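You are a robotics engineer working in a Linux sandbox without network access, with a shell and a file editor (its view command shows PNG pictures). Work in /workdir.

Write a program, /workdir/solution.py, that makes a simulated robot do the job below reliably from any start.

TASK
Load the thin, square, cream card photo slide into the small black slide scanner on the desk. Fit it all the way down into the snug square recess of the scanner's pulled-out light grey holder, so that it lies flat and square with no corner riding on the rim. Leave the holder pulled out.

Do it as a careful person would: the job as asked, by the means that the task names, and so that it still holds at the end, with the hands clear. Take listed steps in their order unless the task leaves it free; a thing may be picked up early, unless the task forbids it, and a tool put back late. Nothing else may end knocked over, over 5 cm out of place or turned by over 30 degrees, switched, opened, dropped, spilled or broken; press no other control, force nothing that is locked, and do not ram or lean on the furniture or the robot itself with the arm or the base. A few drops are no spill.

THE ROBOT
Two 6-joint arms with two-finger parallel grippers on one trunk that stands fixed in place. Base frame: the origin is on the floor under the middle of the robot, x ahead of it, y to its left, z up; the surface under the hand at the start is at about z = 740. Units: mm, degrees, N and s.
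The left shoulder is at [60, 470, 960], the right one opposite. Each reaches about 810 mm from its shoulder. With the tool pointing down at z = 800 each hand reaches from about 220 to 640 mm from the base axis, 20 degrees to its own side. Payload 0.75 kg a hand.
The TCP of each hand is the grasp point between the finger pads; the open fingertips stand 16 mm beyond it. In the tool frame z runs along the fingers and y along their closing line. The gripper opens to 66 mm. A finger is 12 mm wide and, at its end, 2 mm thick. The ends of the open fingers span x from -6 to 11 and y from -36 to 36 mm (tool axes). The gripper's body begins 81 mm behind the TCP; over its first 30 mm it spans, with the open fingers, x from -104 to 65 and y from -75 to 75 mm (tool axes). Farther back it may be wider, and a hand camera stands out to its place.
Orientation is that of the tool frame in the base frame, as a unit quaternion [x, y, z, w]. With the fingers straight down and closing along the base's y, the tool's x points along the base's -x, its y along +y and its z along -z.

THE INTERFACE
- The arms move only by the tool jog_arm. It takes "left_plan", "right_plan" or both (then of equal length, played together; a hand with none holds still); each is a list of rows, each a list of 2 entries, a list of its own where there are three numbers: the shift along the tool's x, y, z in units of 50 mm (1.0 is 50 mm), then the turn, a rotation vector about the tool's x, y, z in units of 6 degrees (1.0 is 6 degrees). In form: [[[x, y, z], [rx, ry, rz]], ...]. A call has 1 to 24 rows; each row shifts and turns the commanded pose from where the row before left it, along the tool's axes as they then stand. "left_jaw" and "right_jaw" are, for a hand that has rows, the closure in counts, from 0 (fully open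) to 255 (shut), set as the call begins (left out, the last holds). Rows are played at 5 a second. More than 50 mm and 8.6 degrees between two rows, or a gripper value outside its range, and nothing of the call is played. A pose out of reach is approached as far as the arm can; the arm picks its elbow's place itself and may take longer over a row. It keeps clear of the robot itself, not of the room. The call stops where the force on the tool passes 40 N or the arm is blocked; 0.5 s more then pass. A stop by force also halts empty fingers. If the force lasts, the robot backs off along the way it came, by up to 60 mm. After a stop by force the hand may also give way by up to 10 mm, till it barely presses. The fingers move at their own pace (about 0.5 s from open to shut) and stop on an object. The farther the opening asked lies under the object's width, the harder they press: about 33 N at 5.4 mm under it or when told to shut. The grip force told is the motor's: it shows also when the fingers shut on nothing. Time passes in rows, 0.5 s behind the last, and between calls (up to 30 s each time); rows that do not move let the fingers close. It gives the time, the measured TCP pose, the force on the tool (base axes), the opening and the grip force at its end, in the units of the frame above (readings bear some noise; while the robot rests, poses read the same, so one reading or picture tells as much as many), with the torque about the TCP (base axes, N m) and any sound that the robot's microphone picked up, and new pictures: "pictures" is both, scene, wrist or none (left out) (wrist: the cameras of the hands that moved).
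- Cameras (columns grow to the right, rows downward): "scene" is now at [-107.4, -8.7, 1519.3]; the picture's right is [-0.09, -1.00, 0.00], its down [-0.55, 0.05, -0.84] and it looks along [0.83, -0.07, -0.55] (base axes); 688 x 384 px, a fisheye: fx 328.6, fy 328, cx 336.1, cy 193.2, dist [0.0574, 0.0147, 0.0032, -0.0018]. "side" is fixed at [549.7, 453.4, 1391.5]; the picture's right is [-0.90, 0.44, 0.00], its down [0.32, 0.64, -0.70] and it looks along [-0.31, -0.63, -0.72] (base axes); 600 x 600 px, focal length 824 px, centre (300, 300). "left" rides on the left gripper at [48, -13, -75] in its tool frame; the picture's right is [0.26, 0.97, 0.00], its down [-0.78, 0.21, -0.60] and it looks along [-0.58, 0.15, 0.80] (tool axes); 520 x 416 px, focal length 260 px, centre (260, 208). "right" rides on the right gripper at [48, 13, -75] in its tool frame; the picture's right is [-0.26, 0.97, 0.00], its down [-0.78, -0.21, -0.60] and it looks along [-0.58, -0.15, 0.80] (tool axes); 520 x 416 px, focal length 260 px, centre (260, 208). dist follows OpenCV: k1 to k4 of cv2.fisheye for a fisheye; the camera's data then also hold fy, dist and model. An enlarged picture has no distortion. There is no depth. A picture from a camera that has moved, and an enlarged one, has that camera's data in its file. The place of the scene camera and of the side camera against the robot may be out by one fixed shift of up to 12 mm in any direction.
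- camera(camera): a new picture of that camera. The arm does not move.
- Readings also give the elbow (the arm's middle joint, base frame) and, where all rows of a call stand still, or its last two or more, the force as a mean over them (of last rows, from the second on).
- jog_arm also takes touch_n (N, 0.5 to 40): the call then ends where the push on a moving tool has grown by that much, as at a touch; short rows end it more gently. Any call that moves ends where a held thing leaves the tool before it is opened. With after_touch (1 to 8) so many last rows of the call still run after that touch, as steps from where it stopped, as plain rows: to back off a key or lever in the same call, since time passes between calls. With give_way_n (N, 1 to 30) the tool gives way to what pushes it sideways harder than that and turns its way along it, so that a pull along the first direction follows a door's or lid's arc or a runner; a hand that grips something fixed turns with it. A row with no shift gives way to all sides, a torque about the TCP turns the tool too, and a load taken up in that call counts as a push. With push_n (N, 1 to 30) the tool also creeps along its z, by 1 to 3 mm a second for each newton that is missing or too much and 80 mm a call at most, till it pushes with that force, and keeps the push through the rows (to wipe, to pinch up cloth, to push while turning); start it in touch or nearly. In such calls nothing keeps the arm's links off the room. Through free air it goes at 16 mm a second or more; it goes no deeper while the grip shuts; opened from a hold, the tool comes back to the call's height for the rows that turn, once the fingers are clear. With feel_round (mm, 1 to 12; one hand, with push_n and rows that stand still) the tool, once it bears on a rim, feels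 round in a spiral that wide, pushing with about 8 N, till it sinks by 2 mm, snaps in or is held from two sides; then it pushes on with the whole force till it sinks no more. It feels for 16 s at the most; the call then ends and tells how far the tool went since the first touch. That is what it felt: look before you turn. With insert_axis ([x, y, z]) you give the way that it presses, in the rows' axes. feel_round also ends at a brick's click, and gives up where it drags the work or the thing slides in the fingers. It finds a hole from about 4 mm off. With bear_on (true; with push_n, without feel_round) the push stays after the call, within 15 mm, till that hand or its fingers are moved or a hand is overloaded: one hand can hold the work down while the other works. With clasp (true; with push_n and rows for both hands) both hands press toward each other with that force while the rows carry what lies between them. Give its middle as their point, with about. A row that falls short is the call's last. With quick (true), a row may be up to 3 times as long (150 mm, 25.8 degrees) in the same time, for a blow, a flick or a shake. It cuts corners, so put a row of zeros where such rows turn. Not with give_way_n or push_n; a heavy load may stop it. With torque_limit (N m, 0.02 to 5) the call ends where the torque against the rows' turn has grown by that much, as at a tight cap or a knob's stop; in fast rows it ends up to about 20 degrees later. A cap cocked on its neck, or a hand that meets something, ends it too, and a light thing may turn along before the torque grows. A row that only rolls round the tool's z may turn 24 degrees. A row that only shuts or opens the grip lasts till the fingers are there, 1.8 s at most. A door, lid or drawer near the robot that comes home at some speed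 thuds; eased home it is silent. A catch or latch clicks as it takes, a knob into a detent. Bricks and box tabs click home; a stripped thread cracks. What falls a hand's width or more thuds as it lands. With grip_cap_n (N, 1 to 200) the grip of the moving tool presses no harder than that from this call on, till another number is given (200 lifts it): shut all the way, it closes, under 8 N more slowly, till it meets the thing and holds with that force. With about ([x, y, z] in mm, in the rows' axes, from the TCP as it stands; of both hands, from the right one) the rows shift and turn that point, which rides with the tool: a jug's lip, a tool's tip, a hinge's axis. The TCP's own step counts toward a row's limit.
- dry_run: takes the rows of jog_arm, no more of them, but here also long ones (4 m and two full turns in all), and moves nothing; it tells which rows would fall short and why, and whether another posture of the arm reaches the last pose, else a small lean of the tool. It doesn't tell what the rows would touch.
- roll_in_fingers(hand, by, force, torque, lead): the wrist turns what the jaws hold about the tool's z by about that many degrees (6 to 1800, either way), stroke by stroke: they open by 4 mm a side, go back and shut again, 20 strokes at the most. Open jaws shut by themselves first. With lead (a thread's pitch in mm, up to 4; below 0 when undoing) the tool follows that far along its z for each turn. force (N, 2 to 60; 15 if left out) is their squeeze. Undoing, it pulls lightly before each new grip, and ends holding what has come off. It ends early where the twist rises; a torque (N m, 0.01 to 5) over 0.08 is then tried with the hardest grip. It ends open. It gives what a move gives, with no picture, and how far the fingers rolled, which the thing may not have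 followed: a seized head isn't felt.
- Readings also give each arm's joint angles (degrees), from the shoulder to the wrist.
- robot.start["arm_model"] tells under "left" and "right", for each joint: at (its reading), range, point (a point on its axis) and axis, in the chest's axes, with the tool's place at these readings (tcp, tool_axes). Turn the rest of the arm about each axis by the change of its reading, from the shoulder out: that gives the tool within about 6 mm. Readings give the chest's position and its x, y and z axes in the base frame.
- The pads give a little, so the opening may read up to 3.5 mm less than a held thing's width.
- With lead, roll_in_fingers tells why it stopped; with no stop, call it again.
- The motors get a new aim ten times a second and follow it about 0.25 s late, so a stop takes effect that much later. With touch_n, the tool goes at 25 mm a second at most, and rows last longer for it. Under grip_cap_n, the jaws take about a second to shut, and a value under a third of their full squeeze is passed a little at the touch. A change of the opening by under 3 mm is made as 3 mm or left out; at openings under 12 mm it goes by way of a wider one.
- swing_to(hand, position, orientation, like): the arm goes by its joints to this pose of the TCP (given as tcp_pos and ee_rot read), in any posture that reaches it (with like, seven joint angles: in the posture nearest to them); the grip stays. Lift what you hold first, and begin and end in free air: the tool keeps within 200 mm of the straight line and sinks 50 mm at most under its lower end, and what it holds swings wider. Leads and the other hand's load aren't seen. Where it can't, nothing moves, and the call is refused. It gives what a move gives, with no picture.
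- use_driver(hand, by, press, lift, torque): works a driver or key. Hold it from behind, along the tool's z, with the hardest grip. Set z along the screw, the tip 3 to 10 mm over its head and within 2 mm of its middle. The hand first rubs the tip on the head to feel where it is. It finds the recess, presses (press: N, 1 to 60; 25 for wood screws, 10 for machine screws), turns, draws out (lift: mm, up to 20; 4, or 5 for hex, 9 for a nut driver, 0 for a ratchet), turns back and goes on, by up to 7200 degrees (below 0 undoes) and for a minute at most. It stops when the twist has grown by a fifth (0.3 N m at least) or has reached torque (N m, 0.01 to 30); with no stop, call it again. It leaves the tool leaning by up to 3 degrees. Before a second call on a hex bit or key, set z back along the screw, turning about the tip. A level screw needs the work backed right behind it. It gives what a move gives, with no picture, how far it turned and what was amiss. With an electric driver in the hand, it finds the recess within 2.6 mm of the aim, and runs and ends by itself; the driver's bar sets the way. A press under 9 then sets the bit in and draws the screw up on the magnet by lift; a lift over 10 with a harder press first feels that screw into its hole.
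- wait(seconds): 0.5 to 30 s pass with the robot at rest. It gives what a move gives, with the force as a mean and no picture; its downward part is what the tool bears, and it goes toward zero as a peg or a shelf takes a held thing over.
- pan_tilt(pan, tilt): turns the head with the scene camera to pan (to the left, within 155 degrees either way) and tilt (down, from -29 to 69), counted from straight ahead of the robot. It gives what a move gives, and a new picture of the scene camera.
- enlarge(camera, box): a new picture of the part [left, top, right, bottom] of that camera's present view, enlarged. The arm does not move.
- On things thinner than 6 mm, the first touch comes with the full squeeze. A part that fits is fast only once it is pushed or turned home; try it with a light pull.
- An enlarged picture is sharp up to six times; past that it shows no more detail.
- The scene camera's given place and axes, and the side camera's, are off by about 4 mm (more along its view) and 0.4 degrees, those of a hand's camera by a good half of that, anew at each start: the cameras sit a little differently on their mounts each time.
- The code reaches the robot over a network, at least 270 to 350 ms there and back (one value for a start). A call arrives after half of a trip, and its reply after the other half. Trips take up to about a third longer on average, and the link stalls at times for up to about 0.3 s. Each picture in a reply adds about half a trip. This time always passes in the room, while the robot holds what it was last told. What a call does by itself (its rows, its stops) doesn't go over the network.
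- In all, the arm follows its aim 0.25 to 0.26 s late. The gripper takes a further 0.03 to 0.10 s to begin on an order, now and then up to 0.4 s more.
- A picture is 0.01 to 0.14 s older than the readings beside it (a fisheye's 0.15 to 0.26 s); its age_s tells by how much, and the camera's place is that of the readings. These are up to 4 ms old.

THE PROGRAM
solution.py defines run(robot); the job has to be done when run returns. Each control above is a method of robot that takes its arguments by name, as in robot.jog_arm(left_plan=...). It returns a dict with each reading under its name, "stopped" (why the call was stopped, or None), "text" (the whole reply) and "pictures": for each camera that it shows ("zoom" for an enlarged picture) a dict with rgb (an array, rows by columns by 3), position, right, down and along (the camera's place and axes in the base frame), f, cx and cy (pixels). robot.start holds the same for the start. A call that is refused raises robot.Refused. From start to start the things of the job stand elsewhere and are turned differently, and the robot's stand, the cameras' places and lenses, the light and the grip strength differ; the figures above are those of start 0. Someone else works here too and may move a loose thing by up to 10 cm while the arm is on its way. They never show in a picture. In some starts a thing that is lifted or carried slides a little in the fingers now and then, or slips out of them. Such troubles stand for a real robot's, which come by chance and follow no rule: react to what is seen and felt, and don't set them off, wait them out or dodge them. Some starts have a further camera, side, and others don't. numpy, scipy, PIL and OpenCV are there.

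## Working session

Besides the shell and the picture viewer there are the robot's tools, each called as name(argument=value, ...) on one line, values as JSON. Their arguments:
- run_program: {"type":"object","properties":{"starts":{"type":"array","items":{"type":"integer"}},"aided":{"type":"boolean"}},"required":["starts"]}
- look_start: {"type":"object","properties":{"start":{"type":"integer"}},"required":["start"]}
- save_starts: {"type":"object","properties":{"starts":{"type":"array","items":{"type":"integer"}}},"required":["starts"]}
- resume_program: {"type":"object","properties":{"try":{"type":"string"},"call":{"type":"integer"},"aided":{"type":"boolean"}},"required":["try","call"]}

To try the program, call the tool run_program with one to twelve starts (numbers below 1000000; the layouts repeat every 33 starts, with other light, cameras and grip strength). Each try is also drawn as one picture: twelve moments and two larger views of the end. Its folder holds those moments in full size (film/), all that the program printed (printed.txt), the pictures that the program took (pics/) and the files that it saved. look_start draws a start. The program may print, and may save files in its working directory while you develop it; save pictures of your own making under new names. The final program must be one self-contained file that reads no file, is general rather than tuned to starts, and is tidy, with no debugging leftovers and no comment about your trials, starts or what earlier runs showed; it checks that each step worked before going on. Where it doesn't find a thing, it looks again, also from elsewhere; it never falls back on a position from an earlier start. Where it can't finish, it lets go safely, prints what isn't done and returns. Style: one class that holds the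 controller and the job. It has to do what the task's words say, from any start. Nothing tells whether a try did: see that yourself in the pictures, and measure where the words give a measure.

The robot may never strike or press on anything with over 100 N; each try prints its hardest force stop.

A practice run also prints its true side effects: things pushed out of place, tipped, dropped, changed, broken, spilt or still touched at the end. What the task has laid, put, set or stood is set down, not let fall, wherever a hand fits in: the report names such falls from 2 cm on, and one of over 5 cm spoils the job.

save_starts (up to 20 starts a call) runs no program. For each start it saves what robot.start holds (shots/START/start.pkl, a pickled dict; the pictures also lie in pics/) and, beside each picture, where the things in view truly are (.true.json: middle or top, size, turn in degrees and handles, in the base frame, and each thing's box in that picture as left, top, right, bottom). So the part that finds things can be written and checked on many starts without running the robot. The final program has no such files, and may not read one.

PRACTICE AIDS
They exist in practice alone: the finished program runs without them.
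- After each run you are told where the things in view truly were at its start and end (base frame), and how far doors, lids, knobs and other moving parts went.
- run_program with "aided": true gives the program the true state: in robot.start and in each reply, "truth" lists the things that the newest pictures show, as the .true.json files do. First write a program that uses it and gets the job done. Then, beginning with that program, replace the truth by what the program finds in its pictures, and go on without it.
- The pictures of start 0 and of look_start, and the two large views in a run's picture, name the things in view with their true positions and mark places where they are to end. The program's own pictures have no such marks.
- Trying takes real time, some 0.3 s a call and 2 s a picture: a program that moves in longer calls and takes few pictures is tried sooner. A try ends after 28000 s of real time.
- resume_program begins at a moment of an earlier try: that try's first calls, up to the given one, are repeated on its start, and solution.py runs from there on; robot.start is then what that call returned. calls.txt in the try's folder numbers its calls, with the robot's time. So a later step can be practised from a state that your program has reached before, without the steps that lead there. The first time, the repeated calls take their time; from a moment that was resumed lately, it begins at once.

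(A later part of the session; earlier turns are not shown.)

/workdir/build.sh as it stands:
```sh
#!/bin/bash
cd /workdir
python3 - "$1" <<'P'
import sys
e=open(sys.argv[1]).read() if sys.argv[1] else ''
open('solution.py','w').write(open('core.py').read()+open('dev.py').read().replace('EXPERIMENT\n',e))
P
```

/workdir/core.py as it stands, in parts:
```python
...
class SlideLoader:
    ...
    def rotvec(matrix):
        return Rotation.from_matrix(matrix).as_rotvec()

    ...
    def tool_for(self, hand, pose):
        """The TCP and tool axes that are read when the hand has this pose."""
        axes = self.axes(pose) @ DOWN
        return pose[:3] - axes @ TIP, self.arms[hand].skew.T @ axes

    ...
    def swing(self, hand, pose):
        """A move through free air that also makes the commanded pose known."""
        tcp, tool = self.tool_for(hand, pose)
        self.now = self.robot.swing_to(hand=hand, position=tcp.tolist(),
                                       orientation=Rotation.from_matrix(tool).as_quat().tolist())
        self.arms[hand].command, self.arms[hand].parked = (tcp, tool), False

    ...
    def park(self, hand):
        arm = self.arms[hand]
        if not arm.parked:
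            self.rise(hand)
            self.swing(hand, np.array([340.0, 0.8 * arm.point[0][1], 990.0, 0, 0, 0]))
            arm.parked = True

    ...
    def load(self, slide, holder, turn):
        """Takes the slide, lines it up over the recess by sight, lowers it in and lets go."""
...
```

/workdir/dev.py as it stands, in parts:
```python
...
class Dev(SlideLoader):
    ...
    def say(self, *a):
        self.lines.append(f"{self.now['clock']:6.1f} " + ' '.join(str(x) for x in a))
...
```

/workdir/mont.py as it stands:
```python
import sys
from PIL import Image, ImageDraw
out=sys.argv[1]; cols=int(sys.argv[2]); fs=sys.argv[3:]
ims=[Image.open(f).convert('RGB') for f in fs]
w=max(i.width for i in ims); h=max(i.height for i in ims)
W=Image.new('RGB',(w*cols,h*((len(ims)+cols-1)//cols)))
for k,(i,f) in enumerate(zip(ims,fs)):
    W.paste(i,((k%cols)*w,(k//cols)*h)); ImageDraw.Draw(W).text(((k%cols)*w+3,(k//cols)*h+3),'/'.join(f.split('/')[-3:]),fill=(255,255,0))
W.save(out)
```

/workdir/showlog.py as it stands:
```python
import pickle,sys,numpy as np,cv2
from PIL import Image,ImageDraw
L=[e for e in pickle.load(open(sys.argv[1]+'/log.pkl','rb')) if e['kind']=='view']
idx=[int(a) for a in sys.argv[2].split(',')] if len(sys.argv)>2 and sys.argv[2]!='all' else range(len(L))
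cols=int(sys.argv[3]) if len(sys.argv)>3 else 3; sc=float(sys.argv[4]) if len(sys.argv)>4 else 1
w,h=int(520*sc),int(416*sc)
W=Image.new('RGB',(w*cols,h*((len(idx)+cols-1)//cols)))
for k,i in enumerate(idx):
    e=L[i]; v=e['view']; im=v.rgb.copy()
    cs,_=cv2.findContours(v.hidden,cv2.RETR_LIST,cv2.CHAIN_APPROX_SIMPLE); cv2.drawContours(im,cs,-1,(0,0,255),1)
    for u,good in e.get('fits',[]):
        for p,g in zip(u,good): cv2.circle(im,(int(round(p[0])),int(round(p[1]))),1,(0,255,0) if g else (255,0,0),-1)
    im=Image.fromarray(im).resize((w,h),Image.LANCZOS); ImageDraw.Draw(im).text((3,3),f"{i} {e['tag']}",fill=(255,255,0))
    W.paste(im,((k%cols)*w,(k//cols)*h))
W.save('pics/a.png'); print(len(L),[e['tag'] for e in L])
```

```bash
cd /workdir && sed -n 36,51p runs/015_start12/trace.txt | cut -c1-190; tail -8 runs/015_start12/calls.txt; ls runs/015_start12/film; python3 mont.py pics/a.png 2 runs/015_start12/film/11_*.png shots/12/pics/000_side.png
```

```text
  36.6  [] spot slide None ['0.58 [238.1 -87.8 742.8 -64.2]']
  36.6  [] spot slide None []
  36.6 plan_grasp left ([12], 46) (0, 12)
  41.1 swing l [228.3 -67.6 900.  -64.2  -8.    0. ] 
  41.1  [11] spot slide left ['0.91 [234.  -86.2 743.7 -64.1]']
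  41.1  [11] spot holder left ['0.43 [441.9  50.9 762.6   0.1]']
  41.1  [12] locate slide [234.1 -86.5 742.6 -64.    0.5   1.2] d[ 0.  -0.3 -1.1  0.2 -0.1  0.8] seen 1.00 sup 1.00 1.00 hand [-24.6   8.7 148.9   0.2  -7.2  -1. ] skew [ 0.9 -0. ]
  41.1 plan_grasp left ([12], 38) (0, 12)
  44.6 move l [222.9 -71.6 833.1 -64.  -12.    0. ] err [ 0.9  0.7 -1.2  0.1 -0.  -0.1] elbow 70
  44.6  [13] locate slide [231.8 -88.9 743.1 -63.9  -0.1  -0. ] d[ 0.2  0.5  0.2  0.1 -0.1 -0. ] seen 1.00 sup 1.00 1.00 hand [-18.7   1.8  88.4  -0.1 -12.   -0.1] skew [ 1. -0.]
  46.6 move l [227.7 -80.3 784.3 -63.9 -12.   -0. ] err [ 0.7  2.9 13.4  0.1  0.1 -0. ] elbow 68
  46.6  [14] locate slide [232.2 -88.8 743.4 -63.9   0.   -0.1] d[ 0.4 -0.   0.3  0.   0.  -0.1] seen 1.00 sup 1.00 1.00 hand [-10.5   2.9  54.    0.  -12.    0. ] skew [ 1.  -0.1]
  48.7 move l [230.8 -85.8 756.3 -63.9 -12.   -0. ] err [-1.2  7.8 40.   0.1  0.1  0.1] elbow 68
  48.7  [15] locate slide [232.2 -88.6 743.5 -63.9  -0.   -0.1] d[-0.1  0.2  0.1 -0.  -0.  -0.1] seen 1.00 sup 1.00 1.00 hand [ -9.4   3.5  52.3   0.1 -11.9   0.1] skew [ 1.1 -0.1]
  52.6 move l [232.2 -88.5 738.5 -63.9 -12.    0. ] err [-2.7 10.9 57.9  0.2  0.2  0.2] elbow 68
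  52.6 Traceback (most recent call last):
28 42.3 s enlarge
29 44.6 s jog_arm
30 45.0 s enlarge
31 46.6 s jog_arm
32 47.0 s enlarge
33 48.7 s jog_arm
34 49.1 s enlarge
35 52.6 s jog_arm
00_0s.png
01_6s.png
02_12s.png
03_18s.png
04_23s.png
05_30s.png
06_30s.png
07_35s.png
08_37s.png
09_42s.png
10_49s.png
11_53s.png
```

View /workdir/pics/a.png

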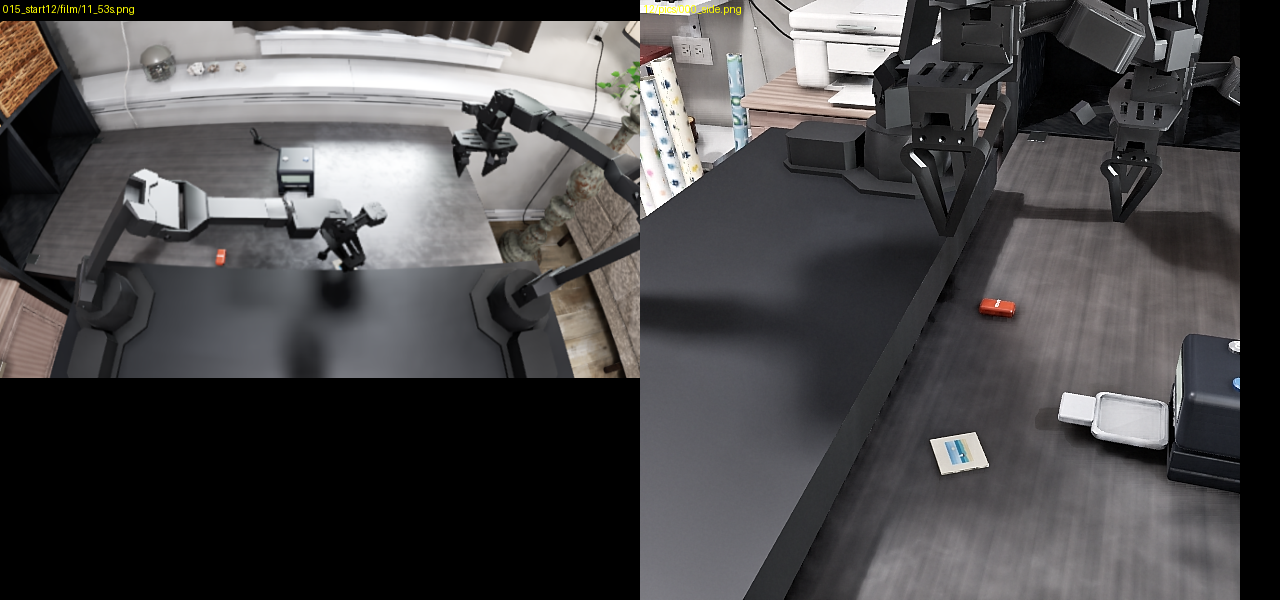

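```bash
cd /workdir && cat > exp_dry.py <<'P'
    def dry(self, hand, poses):
        at, axes = self.arms[hand].command
        rows = []
        for pose in poses:
            tcp, tool = self.tool_for(hand, pose)
            rows.append([((tcp - at) @ axes / 50).tolist(), (np.degrees(self.rotvec(axes.T @ tool)) / 6).tolist()])
            at, axes = tcp, tool
        return self.robot.dry_run(**{hand + "_plan": rows})
    def work(self):
        hand = "left"
        self.park("right"); self.swing(hand, np.array([260., 50, 900, 0, 0, 0]))
        for x, yaw in ((300, 0), (200, 0), (225, -60)):
            r = self.dry(hand, [np.array([x, 0, z, yaw, -12, 0.]) for z in (880, 800, 740)])
            self.say(list(r.keys()), r['text'])
        for lean in (-10, 0, 12, 24):
            for yaw in (0, -20, -45, -70, -90, -135, 30):
                ok = None
                lo, hi = 170., 290.
                for _ in range(5):
                    x = (lo + hi) / 2
                    r = self.dry(hand, [np.array([x, 50, z, yaw, -lean, 0.]) for z in (880, 800, 740)])
                    if 'short' in r['text'] and 'row' in r['text'] and 'no row' not in r['text'].lower(): lo = x
                    else: hi = x
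                self.say(lean, yaw, hi)
P
./build.sh exp_dry.py
```

```text
(no output)
```

run_program(starts=[12], aided=true)

```text
start 12: the program ran to its end; ended at 53 s after 145 calls; force stops 0; side effects: none; picture: runs/016_start12/film.png
truly, at the start (base frame, mm): beach slide middle [264.0, -21.0, 741.0], turned 119.0 degrees; slide scanner holder well top [430.0, 50.0, 762.0], turned -90.0 degrees; slide scanner power button middle [520.0, 80.0, 851.0], slid to -0.0 (shut 0.0, open 3.0); slide scanner scan button middle [520.0, 20.0, 851.0], slid to -0.0 (shut 0.0, open 3.0); slide scanner holder middle [412.0, 50.0, 764.0], slid to 85.0 (shut 0.0, open 85.0); slide scanner middle [525.0, 50.0, 795.0], turned -90.0 degrees; wireless memory key middle [250.0, 250.0, 747.0], turned -90.0 degrees; slide scanner cord middle [661.0, 141.0, 784.0]; slide scanner plug middle [720.0, 200.0, 753.0], turned -90.0 degrees
truly, at the end (base frame, mm): beach slide middle [264.0, -21.0, 741.0], turned 119.0 degrees; slide scanner holder well top [430.0, 50.0, 762.0], turned -90.0 degrees; slide scanner holder middle [412.0, 50.0, 764.0], slid to 85.0 (shut 0.0, open 85.0); wireless memory key middle [250.0, 250.0, 747.0], turned -90.0 degrees; slide scanner power button middle [520.0, 80.0, 851.0], slid to -0.0 (shut 0.0, open 3.0); slide scanner scan button middle [520.0, 20.0, 851.0], slid to -0.0 (shut 0.0, open 3.0); slide scanner middle [525.0, 50.0, 795.0], turned -90.0 degrees; slide scanner cord middle [661.0, 141.0, 784.0]
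truly, parts that move: slide scanner power button slides from 0 (shut) to 3 (open) mm: -0 at the start, -0 to -0 on the way, -0 at the end; slide scanner scan button slides from 0 (shut) to 3 (open) mm: -0 at the start, -0 to -0 on the way, -0 at the end; slide scanner holder slides from 0 (shut) to 85 (open) mm: 85 at the start, 85 to 85 on the way, 85 at the end
```

```bash
cd /workdir && cat runs/016_start12/trace.txt | cut -c1-900 | head -8; tail -n 28 runs/016_start12/trace.txt | awk '{printf "%s/%s:%.0f  ", $2,$3,$4}'
```

```text
   1.9 swing r [ 340. -376.  990.    0.    0.    0.] 
   3.4 swing l [260.  50. 900.   0.   0.   0.] 
   3.4 ['stopped', 'text', 'every row is in reach', 'truth', 'pictures'] every row is in reach
   3.4 ['stopped', 'text', 'left hand would fall short', 'truth', 'pictures'] left hand would fall short: row 3 (row 3: the arm would meet the robot's body; short by 57.0 mm and 0.0 degrees; no clear posture reaches the last pose from here; it does with the tool turned by [0.0, 30.0, 0.0] degrees about the base axes)
   3.4 ['stopped', 'text', 'left hand would fall short', 'truth', 'pictures'] left hand would fall short: row 2, 3 (row 2: the arm would meet the robot's body; short by 12.0 mm and 0.0 degrees; no clear posture reaches the last pose from here; it does with the tool turned by [-15.0, 25.0, -6.0] degrees about the base axes)
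   3.4 -10 0 215.0
   3.4 -10 -20 215.0
   3.4 -10 -45 230.0
-10/0:215  -10/-20:215  -10/-45:230  -10/-70:249  -10/-90:256  -10/-135:279  -10/30:219  0/0:238  0/-20:238  0/-45:241  0/-70:252  0/-90:256  0/-135:249  0/30:230  12/0:260  12/-20:260  12/-45:256  12/-70:260  12/-90:256  12/-135:234  12/30:245  24/0:275  24/-20:275  24/-45:271  24/-70:268  24/-90:256  24/-135:222  24/30:264  
```

```bash
cd /workdir && python3 - <<'P'
s=open('exp_dry.py').read()
i=s.index("        for x, yaw in ((300")
s=s[:i]+'''        rng = np.random.default_rng(1); data = []
        for k in range(110):
            lean, yaw, z = rng.uniform(-25, 25), rng.uniform(-130, 100), rng.choice([740, 740, 765, 790, 820, 850])
            y = rng.choice([0, 100, 250, 330])
            lo, hi = 150., 310.
            for _ in range(6):
                x = (lo + hi) / 2
                r = self.dry(hand, [np.array([310, y, 900, yaw, -lean, 0.]), np.array([310, y, z, yaw, -lean, 0.]), np.array([x, y, z, yaw, -lean, 0.])])
                if 'every row is in reach' in r: hi = x
                else: lo = x; why = r['text']
            data.append((lean, yaw, z, y, (lo + hi) / 2, "robot's body" in why and 'row 1' not in why and 'row 2' not in why and lo > 150))
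        pickle.dump(data, open('dry.pkl', 'wb'))
'''
open('exp_dry.py','w').write(s)
P
./build.sh exp_dry.py
```

```text
(no output)
```

run_program(starts=[13], aided=true)

```text
start 13: the program ran to its end; ended at 254 s after 662 calls; force stops 0; side effects: none; picture: runs/017_start13/film.png
truly, at the start (base frame, mm): beach slide middle [473.0, -81.0, 741.0], turned -167.0 degrees; slide scanner holder well top [480.0, 100.0, 762.0], turned -90.0 degrees; slide scanner holder middle [462.0, 100.0, 764.0], slid to 85.0 (shut 0.0, open 85.0); slide scanner power button middle [570.0, 130.0, 851.0], slid to -0.0 (shut 0.0, open 3.0); slide scanner scan button middle [570.0, 70.0, 851.0], slid to -0.0 (shut 0.0, open 3.0); slide scanner middle [575.0, 100.0, 795.0], turned -90.0 degrees; wireless memory key middle [596.0, 300.0, 747.0], turned -90.0 degrees; slide scanner cord middle [711.0, 192.0, 784.0]
truly, at the end (base frame, mm): beach slide middle [473.0, -81.0, 741.0], turned -167.0 degrees; slide scanner holder well top [480.0, 100.0, 762.0], turned -90.0 degrees; slide scanner holder middle [462.0, 100.0, 764.0], slid to 85.0 (shut 0.0, open 85.0); slide scanner scan button middle [570.0, 70.0, 851.0], slid to -0.0 (shut 0.0, open 3.0); slide scanner power button middle [570.0, 130.0, 851.0], slid to -0.0 (shut 0.0, open 3.0); slide scanner middle [575.0, 100.0, 795.0], turned -90.0 degrees; wireless memory key middle [596.0, 300.0, 747.0], turned -90.0 degrees
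truly, parts that move: slide scanner holder slides from 0 (shut) to 85 (open) mm: 85 at the start, 85 to 85 on the way, 85 at the end; slide scanner power button slides from 0 (shut) to 3 (open) mm: -0 at the start, -0 to -0 on the way, -0 at the end; slide scanner scan button slides from 0 (shut) to 3 (open) mm: -0 at the start, -0 to -0 on the way, -0 at the end
```

```bash
cd /workdir && cat > an_dry.py <<'P'
import pickle,numpy as np
from scipy.spatial.transform import Rotation as R
from scipy.optimize import differential_evolution
np.set_printoptions(precision=1,suppress=True,linewidth=200)
D=[d for d in pickle.load(open('runs/017_start13/dry.pkl','rb')) if d[5]]
print(len(D))
A=R.from_euler('ZYX',[[d[1],-d[0],0] for d in D],degrees=True).as_matrix()
X=np.array([d[4] for d in D]); Z=np.array([d[2] for d in D])
def pts(p):
    bx,by,bz0,bz1,wx,wy,wz0,wz1,cx,cy,cz,X0,Z0=p
    P=[np.linspace([-bx,s*by,bz0],[-bx,s*by,bz1],8) for s in(-1,1)]+[np.linspace([t*wx,s*wy,wz0],[t*wx,s*wy,wz1],6) for s in(-1,1) for t in(-1,1)]
    P+=[np.linspace([t*4.6,s*36,0],[t*22,s*68,80],8) for s in(-1,1) for t in(-1,1)]+[np.linspace([cx,s*cy,cz],[cx,s*cy,cz+30],4) for s in(-1,1)]
    return np.vstack(P),X0,Z0
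def pred(p):
    P,X0,Z0=pts(p); W=np.einsum('nij,kj->nki',A,P)
    need=X0-W[...,0]-np.maximum(0,W[...,2]+Z[:,None]-Z0)*2.5
    return need.max(1)
r=differential_evolution(lambda p:np.mean(np.abs(pred(p)-X)**1.5),[(30,80),(0,50),(60,110),(100,200),(0,40),(50,90),(70,110),(100,150),(40,120),(0,50),(80,150),(150,200),(800,900)],seed=0,maxiter=200,tol=1e-3)
print(r.x,r.fun); e=pred(r.x)-X; print(e.std())
for d,v in sorted(zip(D,e),key=lambda t:-abs(t[1]))[:14]: print(np.array(d[:5]),round(v,1))
P
python3 an_dry.py
```

```text
83
[ 43.7  28.1  84.3 103.6  14.7  71.1  90.3 116.1  70.5  49.9 100.  178.4 829.7] 3.9015509515300124
2.8796416671783316
[ 22.7  53.2 765.  250.  251.2] 10.7
[-23.3 -87.  765.  250.  233.8] 9.7
[-21.2  91.5 765.  250.  236.2] 6.7
[  6.6  11.8 740.    0.  243.8] -6.4
[ 10.9 -66.4 765.    0.  243.8] 5.6
[ 23.3 -24.6 850.  330.  156.2] -5.2
[-14.2 -34.6 740.  100.  213.8] 4.7
[ 15.4  51.  765.  330.  246.2] 4.7
[ 23.2 -37.6 820.  100.  216.2] -4.4
[ -3.5  27.6 740.    0.  221.2] 4.2
[ 18.7 -33.7 790.    0.  236.2] -4.1
[ 19.7 -32.8 790.  250.  236.2] -4.0
[ -8.5  51.3 740.  100.  233.8] 3.9
[-11.1  -3.4 765.  250.  191.2] -3.7
```

```bash
cd /workdir && grep -h '\[26\]\|\[22\]' runs/015_start0/trace.txt runs/015_start13/trace.txt | cut -c1-200; python3 showlog.py runs/015_start0 22,26 2 1 >/dev/null; cp pics/a.png pics/b1.png; python3 showlog.py runs/015_start13 22,26 2 1 >/dev/null; python3 - <<'P'
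from PIL import Image
a,b=Image.open('/workdir/pics/b1.png'),Image.open('/workdir/pics/a.png')
w=Image.new('RGB',(a.width,a.height*2)); w.paste(a,(0,0)); w.paste(b,(0,a.height)); w.save('/workdir/pics/a.png')
P
python3 - <<'P'
import json
for s in range(33):
    T={t['name']:t for t in json.load(open(f'/workdir/shots/{s}/pics/000_scene.true.json'))['things']}
    g=lambda n,k:[int(v) for v in T[n][k][:2]] if n in T else None
    print(s,g('beach slide','centre'),int(T['beach slide']['yaw'])%90 if 'beach slide' in T else None,g('slide scanner holder well','top'),g('wireless memory key','centre'),end=' | ' if s%2==0 else '\n')
P
```

```text
  74.6  [22] locate slide [480.9  98.2 767.8   3.1   0.4   0.2] d[ 0.3 -0.  -0.2  0.   0.2  0.3] seen 0.82 sup 1.00 1.00 hand [ -0.4  -0.3  -1.1   0.2 -11.6  -0.6]
  74.6  [22] locate holder [480.9  97.6 763.2   3.    0.    0.1] d[ 0.5 -0.2 -0.6  0.   0.   0.1] seen 0.51 sup 0.76 0.00 hand [ -0.4   0.3   3.5   0.3 -11.2  -0.5] skew [ 3.8 -0.7]
  91.3  [26] locate holder [478.   98.8 762.8   2.4  -0.1  -0.2] d[-4.6  0.8  0.4 -0.7 -0.1 -0.2] seen 1.00 sup 0.90 0.00 hand [-33.8  -1.6  32.9   0.5 -11.7   0.2] skew [3.9 0.1]
  91.3  [26] locate slide [480.9  99.2 766.3   2.8   1.2  -0.1] d[ 3.   0.2  1.7  0.4  1.2 -0.1] seen 1.00 sup 1.00 1.00 hand [-37.5  -1.5  28.5   0.1 -12.9   0.3]
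  87.9  [22] locate slide [478.5  99.6 767.5   2.4   0.1   0.2] d[ 0.3  0.  -0.3  0.1  0.1  0.3] seen 0.81 sup 1.00 1.00 hand [ -1.5  -0.2  -1.1  -0.1 -11.9  -0.2]
  87.9  [22] locate holder [478.4  98.5 763.8   2.   -0.3  -0.1] d[-0.  -0.1  0.2 -0.2 -0.3 -0.1] seen 0.51 sup 0.98 0.00 hand [ -1.3   0.9   2.6   0.2 -11.5   0.2] skew [1.2 1.8]
 104.2  [26] locate holder [478.1 100.  761.4   1.9   0.9   0. ] d[-5.1  0.8 -0.6 -1.2  0.9  0. ] seen 0.98 sup 0.99 0.00 hand [-31.1  -3.3  34.    1.2 -13.1  -0.3] skew [1.5 2.2]
 104.2  [26] locate slide [480.2 101.1 765.1   3.2   2.    0.2] d[1.3 1.1 1.4 1.3 2.  0.2] seen 1.00 sup 1.00 1.00 hand [-33.5  -3.5  29.7  -0.  -15.1  -0.5]
0 [343, -118] 60 [480, 100] [430, 218] | 1 [461, -54] 79 [480, 100] [354, 300]
2 [233, -129] 54 [380, 100] [330, 198] | 3 [323, -167] 14 [480, 100] [253, 300]
4 [340, -150] 13 [430, 50] [223, 250] | 5 [413, -6] 83 [480, 50] [500, 250]
6 [392, -122] 50 [480, 50] [430, 159] | 7 [460, -125] 37 [430, 100] [470, 300]
8 [286, -56] 45 [430, 100] [318, 300] | 9 [238, -220] 15 [430, 50] [310, 250]
10 [327, -97] 55 [430, 100] [270, 300] | 11 [280, 22] 74 [430, 100] [347, 300]
12 [264, -21] 29 [430, 50] [250, 250] | 13 [473, -81] 13 [480, 100] [596, 300]
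14 [402, -23] 41 [430, 50] [446, 250] | 15 [358, -208] 57 [430, 50] [380, 128]
16 [355, -39] 35 [430, 50] [380, 327] | 17 [256, 57] 28 [269, 339] None
18 [287, -208] 6 [430, 50] [380, 100] | 19 [455, -200] 41 [430, 50] [474, 250]
20 [291, -119] 2 [430, 100] [380, 333] | 21 [443, -92] 68 [430, 50] None
22 [435, -272] 58 [430, 50] [380, 210] | 23 [509, -175] 62 [430, 50] [528, 250]
24 [430, -36] 67 [480, 50] [342, 250] | 25 [558, -131] 44 [480, 50] [467, 250]
26 [416, -76] 62 [430, 50] [380, 177] | 27 [229, 51] 89 [269, 339] None
28 [304, -133] 89 [430, 50] [380, 329] | 29 [384, -10] 56 [530, 50] [414, 250]
30 [392, -176] 62 [430, 50] [380, 187] | 31 [583, -224] 72 [430, 50] [539, 250]
32 [401, -162] 82 [430, 50] [380, 312] | 
```

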